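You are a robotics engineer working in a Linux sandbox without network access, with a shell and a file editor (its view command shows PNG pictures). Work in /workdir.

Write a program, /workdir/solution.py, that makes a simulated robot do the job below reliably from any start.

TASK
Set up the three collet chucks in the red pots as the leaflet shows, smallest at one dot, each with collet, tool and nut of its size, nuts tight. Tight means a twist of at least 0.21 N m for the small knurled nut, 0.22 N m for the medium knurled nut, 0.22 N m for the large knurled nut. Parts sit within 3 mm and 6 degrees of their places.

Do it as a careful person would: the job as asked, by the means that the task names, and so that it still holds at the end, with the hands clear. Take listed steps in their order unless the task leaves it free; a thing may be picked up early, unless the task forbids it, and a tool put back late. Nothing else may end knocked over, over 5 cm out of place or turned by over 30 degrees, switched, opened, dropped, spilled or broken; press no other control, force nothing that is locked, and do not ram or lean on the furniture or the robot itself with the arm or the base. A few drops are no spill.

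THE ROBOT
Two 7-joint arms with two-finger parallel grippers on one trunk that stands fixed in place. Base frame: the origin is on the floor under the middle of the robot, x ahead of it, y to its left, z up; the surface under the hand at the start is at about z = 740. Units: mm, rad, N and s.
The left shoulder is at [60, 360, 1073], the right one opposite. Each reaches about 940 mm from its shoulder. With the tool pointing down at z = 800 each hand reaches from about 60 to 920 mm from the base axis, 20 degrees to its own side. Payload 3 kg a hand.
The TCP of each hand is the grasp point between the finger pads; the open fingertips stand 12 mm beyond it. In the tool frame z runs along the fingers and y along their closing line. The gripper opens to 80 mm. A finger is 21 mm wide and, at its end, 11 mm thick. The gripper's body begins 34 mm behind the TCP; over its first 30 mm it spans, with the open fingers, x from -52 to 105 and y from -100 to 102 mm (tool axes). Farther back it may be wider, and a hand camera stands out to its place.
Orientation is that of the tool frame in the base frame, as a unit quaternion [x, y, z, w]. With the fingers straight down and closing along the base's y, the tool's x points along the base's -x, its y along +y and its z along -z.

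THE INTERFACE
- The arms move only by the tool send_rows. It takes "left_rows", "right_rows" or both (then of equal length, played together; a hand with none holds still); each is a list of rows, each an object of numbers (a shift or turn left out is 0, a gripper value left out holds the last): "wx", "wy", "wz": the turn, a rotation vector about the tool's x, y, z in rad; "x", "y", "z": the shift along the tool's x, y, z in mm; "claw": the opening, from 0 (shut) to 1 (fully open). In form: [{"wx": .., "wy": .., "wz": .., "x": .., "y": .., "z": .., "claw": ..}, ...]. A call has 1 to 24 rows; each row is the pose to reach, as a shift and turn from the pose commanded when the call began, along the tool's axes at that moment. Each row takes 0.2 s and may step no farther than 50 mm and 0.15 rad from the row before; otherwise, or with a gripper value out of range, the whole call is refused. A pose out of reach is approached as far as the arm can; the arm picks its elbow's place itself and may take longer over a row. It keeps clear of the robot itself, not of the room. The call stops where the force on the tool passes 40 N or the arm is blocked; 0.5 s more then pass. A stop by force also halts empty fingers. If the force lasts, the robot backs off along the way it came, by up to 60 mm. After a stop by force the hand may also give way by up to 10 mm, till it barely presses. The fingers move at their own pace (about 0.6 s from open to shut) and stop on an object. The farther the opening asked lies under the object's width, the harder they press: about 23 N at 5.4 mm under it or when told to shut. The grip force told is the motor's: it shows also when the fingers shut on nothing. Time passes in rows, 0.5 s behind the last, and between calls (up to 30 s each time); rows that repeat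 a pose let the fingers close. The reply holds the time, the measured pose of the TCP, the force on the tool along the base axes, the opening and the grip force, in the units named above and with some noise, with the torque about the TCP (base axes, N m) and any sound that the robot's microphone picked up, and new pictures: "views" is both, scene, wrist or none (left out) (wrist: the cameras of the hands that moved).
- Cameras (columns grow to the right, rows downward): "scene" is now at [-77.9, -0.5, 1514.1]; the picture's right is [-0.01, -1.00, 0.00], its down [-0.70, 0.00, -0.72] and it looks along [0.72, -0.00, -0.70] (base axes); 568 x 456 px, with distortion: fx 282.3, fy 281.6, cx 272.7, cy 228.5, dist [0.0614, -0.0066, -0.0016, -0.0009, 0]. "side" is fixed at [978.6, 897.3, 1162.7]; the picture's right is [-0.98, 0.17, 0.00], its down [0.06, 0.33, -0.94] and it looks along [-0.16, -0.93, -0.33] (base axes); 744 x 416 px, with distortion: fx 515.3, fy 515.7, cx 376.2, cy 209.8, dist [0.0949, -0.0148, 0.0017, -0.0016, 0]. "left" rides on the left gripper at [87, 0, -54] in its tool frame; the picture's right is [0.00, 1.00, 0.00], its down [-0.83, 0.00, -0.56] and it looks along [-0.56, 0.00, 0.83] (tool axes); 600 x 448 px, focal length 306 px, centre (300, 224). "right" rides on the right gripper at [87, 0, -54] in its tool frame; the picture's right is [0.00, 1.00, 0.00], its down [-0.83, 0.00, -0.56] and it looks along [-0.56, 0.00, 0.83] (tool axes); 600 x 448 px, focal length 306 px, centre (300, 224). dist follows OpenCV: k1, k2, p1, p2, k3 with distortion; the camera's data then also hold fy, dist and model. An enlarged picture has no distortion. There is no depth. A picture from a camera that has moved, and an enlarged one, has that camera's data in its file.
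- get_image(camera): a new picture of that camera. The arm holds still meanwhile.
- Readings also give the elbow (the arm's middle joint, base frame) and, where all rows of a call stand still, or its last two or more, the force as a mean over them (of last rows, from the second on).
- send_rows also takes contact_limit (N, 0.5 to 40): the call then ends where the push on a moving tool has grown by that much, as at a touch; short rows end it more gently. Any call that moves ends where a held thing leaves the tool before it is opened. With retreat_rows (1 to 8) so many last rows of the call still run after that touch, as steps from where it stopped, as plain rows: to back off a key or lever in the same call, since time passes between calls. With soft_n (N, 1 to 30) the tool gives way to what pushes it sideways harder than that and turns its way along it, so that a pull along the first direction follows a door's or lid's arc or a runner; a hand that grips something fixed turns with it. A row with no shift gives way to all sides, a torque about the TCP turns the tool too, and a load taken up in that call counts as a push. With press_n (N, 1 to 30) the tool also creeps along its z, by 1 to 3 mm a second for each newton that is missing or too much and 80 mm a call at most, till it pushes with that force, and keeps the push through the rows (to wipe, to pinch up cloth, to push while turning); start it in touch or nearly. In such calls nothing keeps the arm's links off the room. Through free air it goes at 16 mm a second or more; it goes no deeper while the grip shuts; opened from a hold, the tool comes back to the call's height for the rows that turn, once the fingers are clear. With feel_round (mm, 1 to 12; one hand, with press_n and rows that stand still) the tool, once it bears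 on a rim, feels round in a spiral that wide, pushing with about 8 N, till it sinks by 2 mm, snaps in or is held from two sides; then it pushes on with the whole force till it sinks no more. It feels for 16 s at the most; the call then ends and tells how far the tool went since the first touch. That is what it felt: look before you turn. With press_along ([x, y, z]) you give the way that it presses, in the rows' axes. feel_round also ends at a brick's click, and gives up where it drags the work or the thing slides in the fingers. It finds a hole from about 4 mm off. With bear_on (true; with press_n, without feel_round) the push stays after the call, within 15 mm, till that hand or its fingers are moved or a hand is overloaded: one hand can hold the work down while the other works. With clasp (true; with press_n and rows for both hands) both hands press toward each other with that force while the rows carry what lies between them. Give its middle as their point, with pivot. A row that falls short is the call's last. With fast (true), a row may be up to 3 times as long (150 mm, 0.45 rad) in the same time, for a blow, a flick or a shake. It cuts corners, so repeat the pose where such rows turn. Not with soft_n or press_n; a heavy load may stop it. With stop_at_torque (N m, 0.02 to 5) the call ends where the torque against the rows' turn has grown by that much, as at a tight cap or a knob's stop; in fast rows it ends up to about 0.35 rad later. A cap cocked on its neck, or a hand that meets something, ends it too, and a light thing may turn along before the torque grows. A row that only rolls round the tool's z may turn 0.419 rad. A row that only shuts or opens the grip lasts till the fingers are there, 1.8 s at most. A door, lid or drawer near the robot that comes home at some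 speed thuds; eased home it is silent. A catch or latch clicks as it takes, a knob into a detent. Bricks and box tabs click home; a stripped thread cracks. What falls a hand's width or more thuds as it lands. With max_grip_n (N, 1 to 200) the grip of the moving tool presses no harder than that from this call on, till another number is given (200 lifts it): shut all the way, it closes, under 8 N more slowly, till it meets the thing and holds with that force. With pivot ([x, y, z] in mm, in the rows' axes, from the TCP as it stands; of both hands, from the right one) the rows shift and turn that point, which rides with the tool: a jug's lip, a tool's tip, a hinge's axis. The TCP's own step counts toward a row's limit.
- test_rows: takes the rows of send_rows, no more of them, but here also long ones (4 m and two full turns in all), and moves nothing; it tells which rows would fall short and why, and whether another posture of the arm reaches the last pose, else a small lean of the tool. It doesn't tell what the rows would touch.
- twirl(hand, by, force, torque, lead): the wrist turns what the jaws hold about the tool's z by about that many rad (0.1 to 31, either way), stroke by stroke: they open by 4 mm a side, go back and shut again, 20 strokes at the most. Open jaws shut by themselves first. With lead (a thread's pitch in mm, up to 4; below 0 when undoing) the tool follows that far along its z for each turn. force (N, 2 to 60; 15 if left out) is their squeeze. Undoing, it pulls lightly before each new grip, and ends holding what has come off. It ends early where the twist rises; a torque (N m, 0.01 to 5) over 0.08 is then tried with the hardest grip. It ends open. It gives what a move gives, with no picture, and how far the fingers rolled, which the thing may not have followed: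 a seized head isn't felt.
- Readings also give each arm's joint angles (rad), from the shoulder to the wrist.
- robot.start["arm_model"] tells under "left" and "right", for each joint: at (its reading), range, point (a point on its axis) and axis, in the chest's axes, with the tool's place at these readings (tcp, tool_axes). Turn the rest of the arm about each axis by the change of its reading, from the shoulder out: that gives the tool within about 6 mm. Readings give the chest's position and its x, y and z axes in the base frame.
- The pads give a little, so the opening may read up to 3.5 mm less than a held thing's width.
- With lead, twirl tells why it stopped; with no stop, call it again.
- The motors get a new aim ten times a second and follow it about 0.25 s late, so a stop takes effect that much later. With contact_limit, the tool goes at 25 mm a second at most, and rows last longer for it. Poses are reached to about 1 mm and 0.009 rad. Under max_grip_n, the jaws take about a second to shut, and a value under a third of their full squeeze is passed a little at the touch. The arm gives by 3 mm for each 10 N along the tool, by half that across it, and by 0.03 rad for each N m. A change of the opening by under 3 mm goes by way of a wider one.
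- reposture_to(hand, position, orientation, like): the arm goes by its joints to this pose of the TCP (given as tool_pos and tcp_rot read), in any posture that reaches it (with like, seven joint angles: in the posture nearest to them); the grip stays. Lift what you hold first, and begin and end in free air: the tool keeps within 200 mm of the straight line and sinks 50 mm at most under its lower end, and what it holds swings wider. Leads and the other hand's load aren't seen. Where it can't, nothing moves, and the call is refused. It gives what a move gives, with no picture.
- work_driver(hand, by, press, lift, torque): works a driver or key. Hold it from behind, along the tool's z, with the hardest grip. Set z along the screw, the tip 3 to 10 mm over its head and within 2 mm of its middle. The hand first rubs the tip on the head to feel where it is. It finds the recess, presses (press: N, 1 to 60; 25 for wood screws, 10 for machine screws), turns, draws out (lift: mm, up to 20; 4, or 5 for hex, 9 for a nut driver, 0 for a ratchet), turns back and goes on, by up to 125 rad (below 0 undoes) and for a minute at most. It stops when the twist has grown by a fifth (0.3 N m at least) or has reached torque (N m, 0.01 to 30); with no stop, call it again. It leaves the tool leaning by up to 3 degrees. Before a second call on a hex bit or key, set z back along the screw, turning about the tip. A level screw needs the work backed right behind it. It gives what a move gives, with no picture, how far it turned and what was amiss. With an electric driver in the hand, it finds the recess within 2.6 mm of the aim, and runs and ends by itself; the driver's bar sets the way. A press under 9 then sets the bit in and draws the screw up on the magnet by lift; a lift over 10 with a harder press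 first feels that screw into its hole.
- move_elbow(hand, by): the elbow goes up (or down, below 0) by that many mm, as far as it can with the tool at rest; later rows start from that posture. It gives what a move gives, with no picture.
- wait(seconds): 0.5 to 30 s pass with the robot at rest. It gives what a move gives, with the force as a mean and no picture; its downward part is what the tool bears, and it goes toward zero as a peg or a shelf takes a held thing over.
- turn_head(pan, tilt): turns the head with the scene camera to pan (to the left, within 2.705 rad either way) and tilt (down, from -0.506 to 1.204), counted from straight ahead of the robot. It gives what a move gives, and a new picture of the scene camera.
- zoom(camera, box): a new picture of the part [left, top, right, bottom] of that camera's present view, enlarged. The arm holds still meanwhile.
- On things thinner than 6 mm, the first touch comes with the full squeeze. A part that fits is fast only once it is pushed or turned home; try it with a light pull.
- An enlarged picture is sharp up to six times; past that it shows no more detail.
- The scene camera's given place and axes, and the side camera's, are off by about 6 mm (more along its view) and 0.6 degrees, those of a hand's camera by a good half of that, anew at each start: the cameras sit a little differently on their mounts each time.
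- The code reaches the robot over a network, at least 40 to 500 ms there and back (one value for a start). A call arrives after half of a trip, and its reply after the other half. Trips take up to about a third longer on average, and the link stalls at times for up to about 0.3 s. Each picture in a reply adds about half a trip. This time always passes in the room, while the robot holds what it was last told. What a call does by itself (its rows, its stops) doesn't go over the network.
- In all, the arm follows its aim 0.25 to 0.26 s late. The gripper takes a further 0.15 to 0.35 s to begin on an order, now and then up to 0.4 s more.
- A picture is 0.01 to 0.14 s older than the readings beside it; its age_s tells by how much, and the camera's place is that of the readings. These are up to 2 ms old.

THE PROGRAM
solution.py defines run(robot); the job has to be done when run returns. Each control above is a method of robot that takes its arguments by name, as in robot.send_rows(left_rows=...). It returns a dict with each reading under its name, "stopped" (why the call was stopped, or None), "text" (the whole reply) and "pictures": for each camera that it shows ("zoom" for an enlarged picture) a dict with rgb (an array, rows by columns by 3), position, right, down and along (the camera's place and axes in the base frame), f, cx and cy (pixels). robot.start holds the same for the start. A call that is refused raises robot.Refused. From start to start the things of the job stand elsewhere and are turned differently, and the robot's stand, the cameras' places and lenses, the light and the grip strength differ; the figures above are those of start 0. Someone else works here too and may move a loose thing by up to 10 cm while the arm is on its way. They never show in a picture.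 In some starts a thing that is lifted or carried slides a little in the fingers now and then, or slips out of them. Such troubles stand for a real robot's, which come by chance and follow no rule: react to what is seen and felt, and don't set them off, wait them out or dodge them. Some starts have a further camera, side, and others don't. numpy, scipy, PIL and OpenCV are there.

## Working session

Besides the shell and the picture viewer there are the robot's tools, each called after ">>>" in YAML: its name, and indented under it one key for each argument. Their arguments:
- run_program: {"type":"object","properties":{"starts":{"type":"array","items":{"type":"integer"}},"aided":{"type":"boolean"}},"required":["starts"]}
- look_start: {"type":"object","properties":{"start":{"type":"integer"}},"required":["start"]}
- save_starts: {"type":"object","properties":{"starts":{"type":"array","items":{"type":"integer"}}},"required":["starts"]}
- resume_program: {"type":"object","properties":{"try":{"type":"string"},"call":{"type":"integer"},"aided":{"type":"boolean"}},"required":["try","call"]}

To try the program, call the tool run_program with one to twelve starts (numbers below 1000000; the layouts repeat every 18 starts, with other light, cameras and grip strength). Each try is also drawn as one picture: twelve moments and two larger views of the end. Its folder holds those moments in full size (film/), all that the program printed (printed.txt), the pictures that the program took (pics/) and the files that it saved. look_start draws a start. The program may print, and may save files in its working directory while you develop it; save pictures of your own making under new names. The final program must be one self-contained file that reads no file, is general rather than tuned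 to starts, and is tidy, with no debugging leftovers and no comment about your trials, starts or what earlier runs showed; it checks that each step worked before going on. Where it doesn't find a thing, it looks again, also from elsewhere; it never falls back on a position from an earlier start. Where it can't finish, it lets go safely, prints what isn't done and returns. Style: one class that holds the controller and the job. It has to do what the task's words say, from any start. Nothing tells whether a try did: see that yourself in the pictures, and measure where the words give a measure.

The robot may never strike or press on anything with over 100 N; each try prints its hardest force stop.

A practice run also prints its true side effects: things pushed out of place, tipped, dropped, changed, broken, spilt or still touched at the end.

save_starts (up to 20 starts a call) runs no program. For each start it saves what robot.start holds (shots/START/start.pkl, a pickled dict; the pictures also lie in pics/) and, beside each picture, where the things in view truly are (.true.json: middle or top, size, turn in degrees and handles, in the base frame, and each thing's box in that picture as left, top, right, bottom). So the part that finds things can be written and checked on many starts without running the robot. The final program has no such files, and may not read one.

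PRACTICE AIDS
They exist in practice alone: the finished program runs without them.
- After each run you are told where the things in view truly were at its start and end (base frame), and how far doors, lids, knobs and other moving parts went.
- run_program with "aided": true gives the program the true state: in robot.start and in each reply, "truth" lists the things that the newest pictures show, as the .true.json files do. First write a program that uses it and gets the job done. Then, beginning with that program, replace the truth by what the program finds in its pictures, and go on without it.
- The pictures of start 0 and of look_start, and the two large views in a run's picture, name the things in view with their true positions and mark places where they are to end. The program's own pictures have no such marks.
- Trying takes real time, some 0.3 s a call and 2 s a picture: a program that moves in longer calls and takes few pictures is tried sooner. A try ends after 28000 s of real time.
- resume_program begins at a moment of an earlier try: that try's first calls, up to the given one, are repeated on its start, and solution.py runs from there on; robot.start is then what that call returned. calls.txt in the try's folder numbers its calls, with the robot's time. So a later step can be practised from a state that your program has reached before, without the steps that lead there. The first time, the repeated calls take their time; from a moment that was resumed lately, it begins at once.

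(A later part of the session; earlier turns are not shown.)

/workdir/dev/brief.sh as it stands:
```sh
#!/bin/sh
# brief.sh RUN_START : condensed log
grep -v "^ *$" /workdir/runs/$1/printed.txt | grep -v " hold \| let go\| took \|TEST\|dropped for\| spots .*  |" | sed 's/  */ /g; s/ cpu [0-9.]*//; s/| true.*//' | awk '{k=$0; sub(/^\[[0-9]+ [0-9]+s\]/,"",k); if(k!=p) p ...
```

>>> run_program:
  starts: [43,2,6,14,9,4]
  aided: true

```text
start 43: the program ran to its end; ended at 1639 s after 1153 calls; force stops 0; side effects: none; picture: runs/039_start43/film.png
truly, at the start (base frame, mm): small collet chuck middle [727.0, 75.0, 791.0], turned 81.0 degrees; small gold collet middle [660.0, -206.0, 754.0], turned 129.0 degrees; black twist drill middle [710.0, -336.0, 778.0], turned -90.0 degrees; medium collet chuck middle [748.0, 148.0, 791.0], turned -158.0 degrees; medium gold collet middle [678.0, -427.0, 756.0], turned -88.0 degrees; silver edge finder middle [710.0, -224.0, 780.0], turned -50.0 degrees; large collet chuck middle [488.0, 109.0, 762.0], turned -108.0 degrees; large gold collet middle [600.0, -224.0, 762.0], turned -90.0 degrees; grey spot drill middle [710.0, -280.0, 781.0], turned -10.0 degrees; small knurled nut middle [525.0, -235.0, 751.0], turned 174.0 degrees; medium knurled nut middle [498.0, -152.0, 751.0], turned 123.0 degrees; large knurled nut middle [519.0, -325.0, 751.0], turned 87.0 degrees
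truly, at the end (base frame, mm): small collet chuck middle [727.0, 75.0, 791.0], turned 81.0 degrees; small gold collet middle [660.0, -206.0, 754.0], turned 129.0 degrees; black twist drill middle [37.0, -189.0, 50.0], turned -60.0 degrees; medium collet chuck middle [748.0, 148.0, 791.0], turned -158.0 degrees; medium gold collet middle [678.0, -427.0, 756.0], turned -88.0 degrees; silver edge finder middle [710.0, -224.0, 780.0], turned -50.0 degrees; large collet chuck middle [488.0, 109.0, 762.0], turned -108.0 degrees; large gold collet middle [600.0, -224.0, 762.0], turned -90.0 degrees; grey spot drill middle [710.0, -280.0, 781.0], turned -10.0 degrees; small knurled nut middle [525.0, -235.0, 751.0], turned 174.0 degrees; medium knurled nut middle [498.0, -152.0, 751.0], turned 123.0 degrees; large knurled nut middle [519.0, -325.0, 751.0], turned 87.0 degrees; leaflet middle [946.0, 88.0, 873.0], turned -92.0 degrees
ace_trials
    s.take(m); s.carry(m); m.target=s.rest_pose(part,foot+along*way*33,0,np.pi/2,s.row+np.pi*(way<0)); s.goal=None
    ~~~~~~^^^
  File "solution.py", line 1509, in take
    part, (height, width, *_), gap = move.part, move.grip, self.pinch(move)
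                                     ^^^^^^^^^
AttributeError: 'NoneType' object has no attribute 'part'

                                                                                                                                                                                                                                                                                                                                                                                                                                                                                                                                                                                                                                                                                                                                                                                                                                                                                                                                                                                                                                                                                                                                                                                                                                                                                                                                                                                                                                                                                                                                                                                                                                                                                                                                                                                                                                                                                                                                                                                                                                                                                                                                                                                    
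END 417 MB 1153 1638.4 +++++++-----

start 2: the program ran to its end; ended at 1338 s after 781 calls; force stops 2, the hardest at 47 N; side effects: none; picture: runs/039_start2/film.png
truly, at the start (base frame, mm): small collet chuck middle [678.0, 59.0, 791.0], turned -129.0 degrees; small gold collet middle [680.0, -213.0, 754.0], turned -170.0 degrees; black twist drill middle [710.0, -386.0, 778.0], turned -90.0 degrees; medium collet chuck middle [797.0, -6.0, 791.0], turned 160.0 degrees; medium gold collet middle [559.0, -421.0, 756.0], turned -137.0 degrees; silver edge finder middle [710.0, -274.0, 780.0], turned -50.0 degrees; large collet chuck middle [480.0, 98.0, 791.0], turned -58.0 degrees; large gold collet middle [503.0, -123.0, 757.0], turned 98.0 degrees; grey spot drill middle [710.0, -330.0, 781.0], turned -10.0 degrees; small knurled nut middle [444.0, -410.0, 751.0], turned 76.0 degrees; medium knurled nut middle [508.0, -192.0, 751.0], turned -56.0 degrees; large knurled nut middle [467.0, -327.0, 751.0], turned -162.0 degrees
truly, at the end (base frame, mm): small collet chuck middle [719.0, 112.0, 761.0], turned -4.0 degrees; small gold collet middle [680.0, -213.0, 754.0], turned -170.0 degrees; black twist drill middle [868.0, -48.0, 744.0], turned -5.0 degrees; medium collet chuck middle [833.0, 23.0, 762.0], turned -130.0 degrees; medium gold collet middle [559.0, -421.0, 756.0], turned -137.0 degrees; silver edge finder middle [821.0, -12.0, 745.0], turned -155.0 degrees; large collet chuck middle [480.0, 98.0, 791.0], turned -58.0 degrees; large gold collet middle [503.0, -123.0, 757.0], turned 98.0 degrees; grey spot drill middle [803.0, -50.0, 746.0], turned -151.0 degrees; small knurled nut middle [444.0, -410.0,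 751.0], turned 76.0 degrees; medium knurled nut middle [508.0, -192.0, 751.0], turned -56.0 degrees; large knurled nut middle [467.0, -327.0, 751.0], turned -162.0 degrees
-0.7, 4.2] 70.9 
the right hand did not get through: stopped in row 1 (right hand): the force on the tool passed its limit at 47 N (the readings are from after the stop); the commanded pose is now the measured one ; again
[777 1327s]  = large tool [803. -50. 746.] t90 m0.62 E[-0.  -0.5  0.2] tt90
Giving up: trials over
Not done: small nut, medium nut, large nut
                                                                                                                                                                                                                                                                                                                                                                                                                                                                                                                                                                                                                                                                                                                                                                                                                                                                                                                                                                                                                                                                                                                                                                                                                                                                                                                                                                                                                                                                                                                                                                                                                                                                                                                                                                                                                                                                                                                                       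                                                                                                                                                                                                                                             
END 408 MB 781 1338.3 +++++++++---

start 6: the program ran to its end; ended at 1696 s after 1155 calls; force stops 0; side effects: ch tool small on the floor; picture: runs/039_start6/film.png
truly, at the start (base frame, mm): small collet chuck middle [418.0, 124.0, 791.0], turned -47.0 degrees; small gold collet middle [513.0, -270.0, 754.0], turned -56.0 degrees; black twist drill middle [660.0, -336.0, 778.0], turned -90.0 degrees; medium collet chuck middle [633.0, 150.0, 761.0], turned -94.0 degrees; medium gold collet middle [607.0, -314.0, 756.0], turned 162.0 degrees; silver edge finder middle [660.0, -224.0, 780.0], turned -50.0 degrees; large collet chuck middle [459.0, 51.0, 791.0], turned -168.0 degrees; large gold collet middle [460.0, -252.0, 757.0], turned 174.0 degrees; grey spot drill middle [660.0, -280.0, 781.0], turned -10.0 degrees; small knurled nut middle [601.0, -487.0, 751.0], turned 151.0 degrees; medium knurled nut middle [465.0, -116.0, 751.0], turned 36.0 degrees; large knurled nut middle [467.0, -328.0, 751.0], turned -173.0 degrees; leaflet middle [842.0, 44.0, 873.0], turned -101.0 degrees
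truly, at the end (base frame, mm): small collet chuck middle [418.0, 124.0, 791.0], turned -47.0 degrees; small gold collet middle [513.0, -270.0, 754.0], turned -56.0 degrees; black twist drill middle [5.0, -684.0, 4.0], turned -47.0 degrees; medium collet chuck middle [633.0, 150.0, 761.0], turned -94.0 degrees; medium gold collet middle [607.0, -314.0, 756.0], turned 162.0 degrees; silver edge finder middle [660.0, -224.0, 780.0], turned -50.0 degrees; large collet chuck middle [459.0, 51.0, 791.0], turned -168.0 degrees; large gold collet middle [460.0, -252.0, 757.0], turned 174.0 degrees; grey spot drill middle [660.0, -280.0, 781.0], turned -10.0 degrees; small knurled nut middle [601.0, -487.0, 751.0], turned 151.0 degrees; medium knurled nut middle [465.0, -116.0, 751.0], turned 36.0 degrees; large knurled nut middle [467.0, -328.0, 751.0], turned -173.0 degrees; leaflet middle [842.0, 44.0, 873.0], turned -101.0 degrees
ace_trials
    s.take(m); s.carry(m); m.target=s.rest_pose(part,foot+along*way*33,0,np.pi/2,s.row+np.pi*(way<0)); s.goal=None
    ~~~~~~^^^
  File "solution.py", line 1509, in take
    part, (height, width, *_), gap = move.part, move.grip, self.pinch(move)
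                                     ^^^^^^^^^
AttributeError: 'NoneType' object has no attribute 'part'

                                                                                                                                                                                                                                                                                                                                                                                                                                                                                                                                                                                                                                                                                                                                                                                                                                                                                                                                                                                                                                                                                                                                                                                                                                                                                                                                                                                                                                                                                                                                                                                                                                                                                                                                                                                                                                                                                                                                                                                                                                                                                                                                                                                    
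END 423 MB 1155 1695.9 +++++++-----

start 14: the program ran to its end; ended at 2258 s after 1497 calls; force stops 0; side effects: none; picture: runs/039_start14/film.png
truly, at the start (base frame, mm): small collet chuck middle [627.0, 83.0, 791.0], turned -65.0 degrees; small gold collet middle [581.0, -311.0, 754.0], turned 78.0 degrees; black twist drill middle [660.0, -386.0, 778.0], turned -90.0 degrees; medium collet chuck middle [691.0, 9.0, 791.0], turned 16.0 degrees; medium gold collet middle [484.0, -373.0, 756.0], turned -67.0 degrees; silver edge finder middle [660.0, -274.0, 780.0], turned -50.0 degrees; large collet chuck middle [450.0, 20.0, 791.0], turned -91.0 degrees; large gold collet middle [678.0, -175.0, 757.0], turned 91.0 degrees; grey spot drill middle [660.0, -330.0, 781.0], turned -10.0 degrees; small knurled nut middle [395.0, -473.0, 751.0], turned -17.0 degrees; medium knurled nut middle [391.0, -104.0, 751.0], turned -153.0 degrees; large knurled nut middle [391.0, -317.0, 751.0], turned 49.0 degrees; leaflet middle [883.0, 37.0, 873.0], turned -94.0 degrees
truly, at the end (base frame, mm): small collet chuck middle [627.0, 83.0, 791.0], turned -65.0 degrees; small gold collet middle [581.0, -311.0, 754.0], turned 78.0 degrees; black twist drill middle [440.0, -202.0, 744.0], turned -7.0 degrees; medium collet chuck middle [691.0, 9.0, 791.0], turned 16.0 degrees; medium gold collet middle [484.0, -373.0, 756.0], turned -67.0 degrees; silver edge finder middle [495.0, -11.0, 745.0], turned -159.0 degrees; large collet chuck middle [488.0, -52.0, 761.0], turned -163.0 degrees; large gold collet middle [678.0, -175.0, 757.0], turned 91.0 degrees; grey spot drill middle [660.0, -330.0, 781.0], turned -10.0 degrees; small knurled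 nut middle [395.0, -473.0, 751.0], turned -17.0 degrees; medium knurled nut middle [390.0, -105.0, 751.0], turned -154.0 degrees; large knurled nut middle [391.0, -317.0, 751.0], turned 49.0 degrees; leaflet middle [883.0, 37.0, 873.0], turned -94.0 degrees
ace_trials
    s.take(m); s.carry(m); m.target=s.rest_pose(part,foot+along*way*33,0,np.pi/2,s.row+np.pi*(way<0)); s.goal=None
    ~~~~~~^^^
  File "solution.py", line 1509, in take
    part, (height, width, *_), gap = move.part, move.grip, self.pinch(move)
                                     ^^^^^^^^^
AttributeError: 'NoneType' object has no attribute 'part'

                                                                                                                                                                                                                                                                                                                                                                                                                                                                                                                                                                                                                                                                                                                                                                                                                                                                                                                                                                                                                                                                                                                                                                                                                                                                                                                                                                                                                                                                                                                                                                                                                                                                                                                                                                                                                                                  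                                                                                                                                                                                                                                                                                                                                  
END 470 MB 1497 2257.8 ++++++++----

start 9: the program ran to its end; ended at 1540 s after 990 calls; force stops 0; side effects: none; picture: runs/039_start9/film.png
truly, at the start (base frame, mm): small collet chuck middle [580.0, 476.0, 791.0], turned 127.0 degrees; small gold collet middle [514.0, -182.0, 754.0], turned -147.0 degrees; black twist drill middle [660.0, -236.0, 778.0], turned -90.0 degrees; medium collet chuck middle [706.0, 444.0, 791.0], turned 26.0 degrees; medium gold collet middle [601.0, -265.0, 756.0], turned -164.0 degrees; silver edge finder middle [660.0, -124.0, 780.0], turned -50.0 degrees; large collet chuck middle [469.0, 449.0, 791.0], turned -92.0 degrees; large gold collet middle [495.0, -114.0, 757.0], turned 148.0 degrees; grey spot drill middle [660.0, -180.0, 781.0], turned -10.0 degrees; small knurled nut middle [404.0, -310.0, 751.0], turned -168.0 degrees; medium knurled nut middle [393.0, 58.0, 751.0], turned 92.0 degrees; large knurled nut middle [408.0, -207.0, 751.0], turned 34.0 degrees; leaflet middle [911.0, 46.0, 873.0], turned -79.0 degrees
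truly, at the end (base frame, mm): small collet chuck middle [580.0, 476.0, 791.0], turned 127.0 degrees; small gold collet middle [514.0, -182.0, 754.0], turned -147.0 degrees; black twist drill middle [800.0, 72.0, 744.0], turned -176.0 degrees; medium collet chuck middle [706.0, 444.0, 791.0], turned 26.0 degrees; medium gold collet middle [601.0, -265.0, 756.0], turned -164.0 degrees; silver edge finder middle [439.0, -74.0, 745.0], turned 171.0 degrees; large collet chuck middle [469.0, 449.0, 791.0], turned -92.0 degrees; large gold collet middle [495.0, -114.0, 757.0], turned 148.0 degrees; grey spot drill middle [708.0, 5.0, 746.0], turned -147.0 degrees; small knurled nut middle [404.0, -310.0, 751.0], turned -168.0 degrees; medium knurled nut middle [392.0, 58.0, 751.0], turned 92.0 degrees; large knurled nut middle [408.0, -207.0, 751.0], turned 34.0 degrees
07.45   3.65 755.3    0.57  -0.2    0.  ] 79 cost 1.2 cpu 3.5
[967 1502s]  took 71.3 20.5 N
[972 1510s]  let go [707.6    3.3  755.2    0.56  -0.2    0.01]
[985 1525s]  = large tool [709.   5. 746.] t90 m0.61 E[ 0.5 -0.2  0.3] tt90
[985 1525s] off plate 96.0 skew 33.0
[988 1537s] FREED large tool
Giving up: trials over
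Not done: small nut, medium nut, large nut
                                                                                                                                                                                                                                                                                                                                                                                                                                                                                                                                                                                                                                                                                                                                                                                                                                                                                                                                                                                                                                                                                                                                                                                                                                                                                                                                                                                                                                                                                                                                                                                                                                                                                                                                                                                                                                                                                                                                                                                                                                                                                                                                                                                    
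END 408 MB 990 1539.5 +++++++++---

start 4: the program ran to its end; ended at 2404 s after 1272 calls; force stops 0; side effects: ch tool medium on the floor; picture: runs/039_start4/film.png
truly, at the start (base frame, mm): small collet chuck middle [629.0, 294.0, 791.0], turned 173.0 degrees; small gold collet middle [701.0, -322.0, 754.0], turned 36.0 degrees; black twist drill middle [660.0, -386.0, 778.0], turned -90.0 degrees; medium collet chuck middle [656.0, 139.0, 791.0], turned 143.0 degrees; medium gold collet middle [584.0, -379.0, 756.0], turned -18.0 degrees; silver edge finder middle [660.0, -274.0, 780.0], turned -50.0 degrees; large collet chuck middle [402.0, 81.0, 791.0], turned -126.0 degrees; large gold collet middle [662.0, -169.0, 757.0], turned -19.0 degrees; grey spot drill middle [660.0, -330.0, 781.0], turned -10.0 degrees; small knurled nut middle [487.0, -450.0, 751.0], turned -173.0 degrees; medium knurled nut middle [412.0, -208.0, 751.0], turned -145.0 degrees; large knurled nut middle [431.0, -352.0, 751.0], turned -159.0 degrees; leaflet middle [815.0, -53.0, 873.0], turned -89.0 degrees
truly, at the end (base frame, mm): small collet chuck middle [629.0, 294.0, 791.0], turned 173.0 degrees; small gold collet middle [701.0, -322.0, 754.0], turned 36.0 degrees; black twist drill middle [704.0, -1.0, 744.0], turned -162.0 degrees; medium collet chuck middle [656.0, 139.0, 791.0], turned 143.0 degrees; medium gold collet middle [584.0, -379.0, 756.0], turned -18.0 degrees; silver edge finder middle [500.0, -669.0, 5.0], turned 115.0 degrees; large collet chuck middle [402.0, 81.0, 791.0], turned -126.0 degrees; large gold collet middle [662.0, -169.0, 757.0], turned -19.0 degrees; grey spot drill middle [660.0, -330.0, 781.0],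 turned -10.0 degrees; small knurled nut middle [487.0, -450.0, 751.0], turned -173.0 degrees; medium knurled nut middle [412.0, -208.0, 751.0], turned -145.0 degrees; large knurled nut middle [431.0, -352.0, 751.0], turned -159.0 degrees; leaflet middle [815.0, -53.0, 873.0], turned -89.0 degrees
18s] spots tool (660,-386)-27 (660,-274)-44 (570,-50)0 (570,-140)0 (570,40)0 | true [[704.0, -1.0, 744.0], [500.0, -669.0, 5.0], [660.0, -330.0, 781.0]]
[1237 2341s] insp tool [ 660. -386.  780.]  cpu 0.5
[1248 2360s] insp tool [ 660. -274.  780.]  cpu 0.5
[1259 2379s] insp tool [570. -50. 869.]  cpu 0.8
[1270 2399s] insp tool [ 570. -140.  869.]  cpu 0.9
TIME
                                                                                                                                                                                                                                                                                                                                                                                                                                                                                                                                                                                                                                                                                                                                                                                                                                                                                                                                                                                                                                                                                                                                                                                                                                                                                                                                                                                                                                                                                                                                                                                                                                                                                                                                                                                                          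                                                                                                                                                                                                                                                                                                                                                                          
END 447 MB 1272 2403.6 +++++++-----
```

```bash
cd /workdir; for s in 43 2 6 14 9 4; do echo == $s; sh dev/brief.sh 039_start$s 140 | grep -v "insp tool\|spots\|dots\|SHORT\|File\|\^\^\|s.take\|^ " | sed 's/ m0\.[0-9]* E/ E/' | head -32; done
```

```text
== 43
[137 198s] = medium tool [ 710. -224. 780.] t0 E[-0.4 -0.3 0. ] tt0
[137 198s] = large tool [ 710. -280. 781.] t0 E[ 0. -0.1 0. ] tt0
[137 198s] = small tool [ 710. -336. 778.] t0 E[-0.1 -0.1 0. ] tt0
Traceback (most recent call last):
AttributeError: 'NoneType' object has no attribute 'part'
END 417 MB 1153 1638.4 +++++++-----
== 2
[137 190s] = large tool [ 710. -330. 781.] t0 E[-0.1 0. 0. ] tt0
[137 190s] = medium tool [ 710. -274. 780.] t0 E[-0.2 0.1 0. ] tt0
[137 190s] = small tool [ 710. -386. 778.] t0 E[-0. 0.2 0. ] tt0
[165 229s] = small tool [650. -64. 773.] t0 E[-188.6 43.1 29. ] tt90
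[165 229s] off plate -12.3 skew 0.0
no way was found to grip the small tool ; again
[256 382s] = small tool [ 839. -109. 744.] t90 E[-0.3 -1.6 -0.2] tt90
[256 382s] off plate 176.0 skew 9.0
[257 382s] NUDGE small tool right [ 832.01 -180.65 758.97 -0.25 -0.23 0.43] [-2.98 88.78 0. ] False 0 cost 9.9
[280 434s] = small tool [840. -58. 744.] t90 E[ 0. 0.9 -0.1] tt90
[280 434s] off plate 177.3 skew 3.0
no way was found to grip the small tool ; again
[293 462s] = small tool [840. -60. 744.] t90 E[-0.3 -1.2 -0.1] tt90
[293 462s] off plate 177.0 skew 3.0
[294 462s] NUDGE small tool right [ 831.53 -134.11 758.96 -0.16 -0.29 0.35] [-1.28 67.41 0. ] False 0 cost 11.1
[315 505s] = small tool [841. -21. 744.] t90 E[ 1.5 21.2 -0.1] tt90
[315 505s] off plate 178.7 skew -2.0
no way was found to grip the small tool ; again
[325 522s] = small tool [838. -41. 750.] t101 E[-2.5 1.2 5.5] tt90
[434 680s] = medium tool [778. 27. 743.] t95 E[-1.5 8.6 -2. ] tt90
[434 680s] off plate 114.7 skew -10.0
[435 680s] NUDGE medium tool left [750.69 57.21 755.21 -0.57 -0.06 0.15] [ 38.18 -54.46 0. ] False 0 cost 7.5
[458 737s] = medium tool [811. -13. 745.] t90 E[-0.2 -0.7 0.3] tt90
[458 737s] off plate 148.0 skew -4.0
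[459 737s] NUDGE medium tool left [823.21 31.7 761.05 -2.88 0.17 0.34] [-65.09 -33.8 0. ] False 0 cost 9.3
the hand met something beside the medium tool ; again
[478 778s] = medium tool [811. -11. 745.] t90 E[-0.1 0.7 0.3] tt90
[478 778s] off plate 148.1 skew -4.0
[481 798s] NUDGE medium tool right [815.36 -21.37 770.24 0.35 -0.3 0.13] [-38.01 -14.53 0. ] True 0 cost 11.2
[503 830s] = medium tool [802. -19. 745.] t90 E[ 0.3 -0.4 0.3] tt90
[503 830s] off plate 139.5 skew -4.0
[504 830s] ESCAPE medium tool right [798.7 -19.65 754.65 0.08 -0.2 0. ] [490.96 22.03 754.65 3.74 -0.2 0. ] 76 cost 4.4
== 6
[139 213s] = large tool [ 660. -280. 781.] t0 E[ 0.1 -0.2 0. ] tt0
[139 213s] = medium tool [ 660. -224. 780.] t0 E[ 0.2 -0.1 0. ] tt0
[139 213s] = small tool [ 660. -337. 778.] t0 E[ 0. -0.6 0. ] tt0
Traceback (most recent call last):
AttributeError: 'NoneType' object has no attribute 'part'
END 423 MB 1155 1695.9 +++++++-----
== 14
[139 214s] = medium tool [ 659. -274. 780.] t0 E[-0.6 -0.2 0. ] tt0
[139 214s] = large tool [ 660. -330. 781.] t0 E[-0.3 -0.1 0. ] tt0
[139 214s] = small tool [ 660. -386. 778.] t0 E[ 0.1 -0.1 0. ] tt0
[243 380s] = small tool [ 414. -113. 745.] t90 E[-0.1 1.6 0.6] tt90
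[243 380s] off plate 113.4 skew -7.0
[245 398s] ESCAPE small tool left [ 414.23 -113.43 753.79 -0.12 0.1 0. ] [ 440.32 -202.04 753.79 -0.12 0.1 0. ] 72 cost 0.9
[273 440s] = small tool [ 440. -202. 744.] t90 E[-0.2 -0.1 0.2] tt90
[273 440s] off plate 87.5 skew -7.0
[276 454s] FREED small tool
Traceback (most recent call last):
AttributeError: 'NoneType' object has no attribute 'part'
END 470 MB 1497 2257.8 ++++++++----
== 9
[141 198s] = large tool [ 660. -180. 781.] t0 E[ 0.1 -0.3 0. ] tt0
[141 198s] = small tool [ 660. -236. 778.] t0 E[-0.1 -0.2 0. ] tt0
[141 198s] = medium tool [ 660. -124. 780.] t0 E[ 0.3 -0.2 0. ] tt0
[249 351s] = small tool [798. 77. 744.] t90 E[0. 0.8 0.1] tt90
[249 351s] off plate 185.4 skew -3.0
[250 351s] NUDGE small tool left [788.9 73.48 761.86 0.01 -0.38 0.26] [ 11.18 -61.73 0. ] False 0 cost 10.6
[353 514s] = small tool [798. 76. 744.] t91 E[-0.1 0.4 0.2] tt90
[353 514s] off plate 185.2 skew -3.0
[354 514s] NUDGE small tool left [784.92 91.06 760.82 0.11 -0.34 0.18] [ 21.97 -102.53 0. ] False 0 cost 10.2
[456 681s] = small tool [798. 76. 744.] t91 E[ 0.1 0.1 -0. ] tt90
[456 681s] off plate 185.4 skew -3.0
[457 681s] NUDGE small tool left [785.52 96.98 761.37 -0.13 -0.26 0.29] [ 15.87 -89.54 0. ] False 0 cost 10.6
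[561 847s] = small tool [798. 73. 744.] t90 E[ 0.2 0.4 -0.1] tt90
[561 847s] off plate 185.5 skew -3.0
[562 847s] NUDGE small tool left [786.39 91.51 761.16 -0.07 -0.33 0.27] [ 11.77 -84.41 0. ] False 0 cost 10.4
[664 1012s] = small tool [798. 73. 744.] t90 E[ 0.2 -0.3 0.3] tt90
[767 1157s] = medium tool [416. 61. 746.] t90 E[-0.1 -0.7 0.9] tt90
[767 1157s] off plate 111.7 skew -9.0
[770 1177s] ESCAPE medium tool left [417.18 61.1 755.94 -0.17 0.4 0. ] [443.25 -74.21 755.94 -0.17 0.4 0. ] 76 cost 0.8
[797 1213s] = medium tool [439. -75. 745.] t90 E[ 0.1 -0.9 0.4] tt90
[797 1213s] off plate 88.4 skew -9.0
[798 1213s] FREED medium tool
[912 1383s] = large tool [786. 112. 746.] t90 E[-0. 0.3 0.3] tt90
[912 1383s] off plate 173.3 skew 2.0
[913 1383s] NUDGE large tool left [788.8 110.3 773.39 0.07 -0.29 0.23] [-36.57 -22.54 0. ] True 0 cost 7.2
[935 1430s] = large tool [781. 103. 747.] t92 E[ 0.4 -0.4 0.7] tt90
[935 1430s] off plate 168.7 skew 2.0
[936 1430s] NUDGE large tool left [784.45 111.86 773.27 0.37 -0.23 -0.07] [-37.24 -20.98 0. ] True 0 cost 7.8
[957 1477s] = large tool [776. 92. 746.] t90 E[ 0.6 -0.5 0.2] tt90
[957 1477s] off plate 162.9 skew 2.0
[958 1477s] ESCAPE large tool left [774.91 91.48 754.65 0.04 -0.2 0. ] [707.45 3.65 755.3 0.57 -0.2 0. ] 79 cost 1.2
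[985 1525s] = large tool [709. 5. 746.] t90 E[ 0.5 -0.2 0.3] tt90
== 4
[140 261s] = large tool [ 660. -330. 781.] t0 E[0.1 0. 0. ] tt0
[140 261s] = small tool [ 660. -386. 778.] t0 E[-0.1 -0. 0. ] tt0
[140 261s] = medium tool [ 660. -274. 780.] t0 E[-0.1 0. 0. ] tt0
[245 462s] = small tool [704. -1. 744.] t90 E[-0. 0. 0.5] tt90
[245 462s] off plate 91.4 skew 18.0
no way was found to grip the small tool ; again
[257 506s] = small tool [704. -1. 744.] t90 E[0.1 0.2 0.1] tt90
[257 506s] off plate 91.6 skew 18.0
no way was found to grip the small tool ; again
[268 550s] = small tool [704. -1. 744.] t90 E[ 0. -0.2 0.3] tt90
[268 550s] off plate 91.5 skew 18.0
no way was found to grip the small tool ; again
[279 592s] = small tool [704. -1. 744.] t90 E[-0. 0. 0.4] tt90
[279 592s] off plate 91.4 skew 18.0
no way was found to grip the small tool ; again
[289 633s] = small tool [704. -1. 744.] t90 E[ 0.1 -0. 0.2] tt90
TIME
END 447 MB 1272 2403.6 +++++++-----
```

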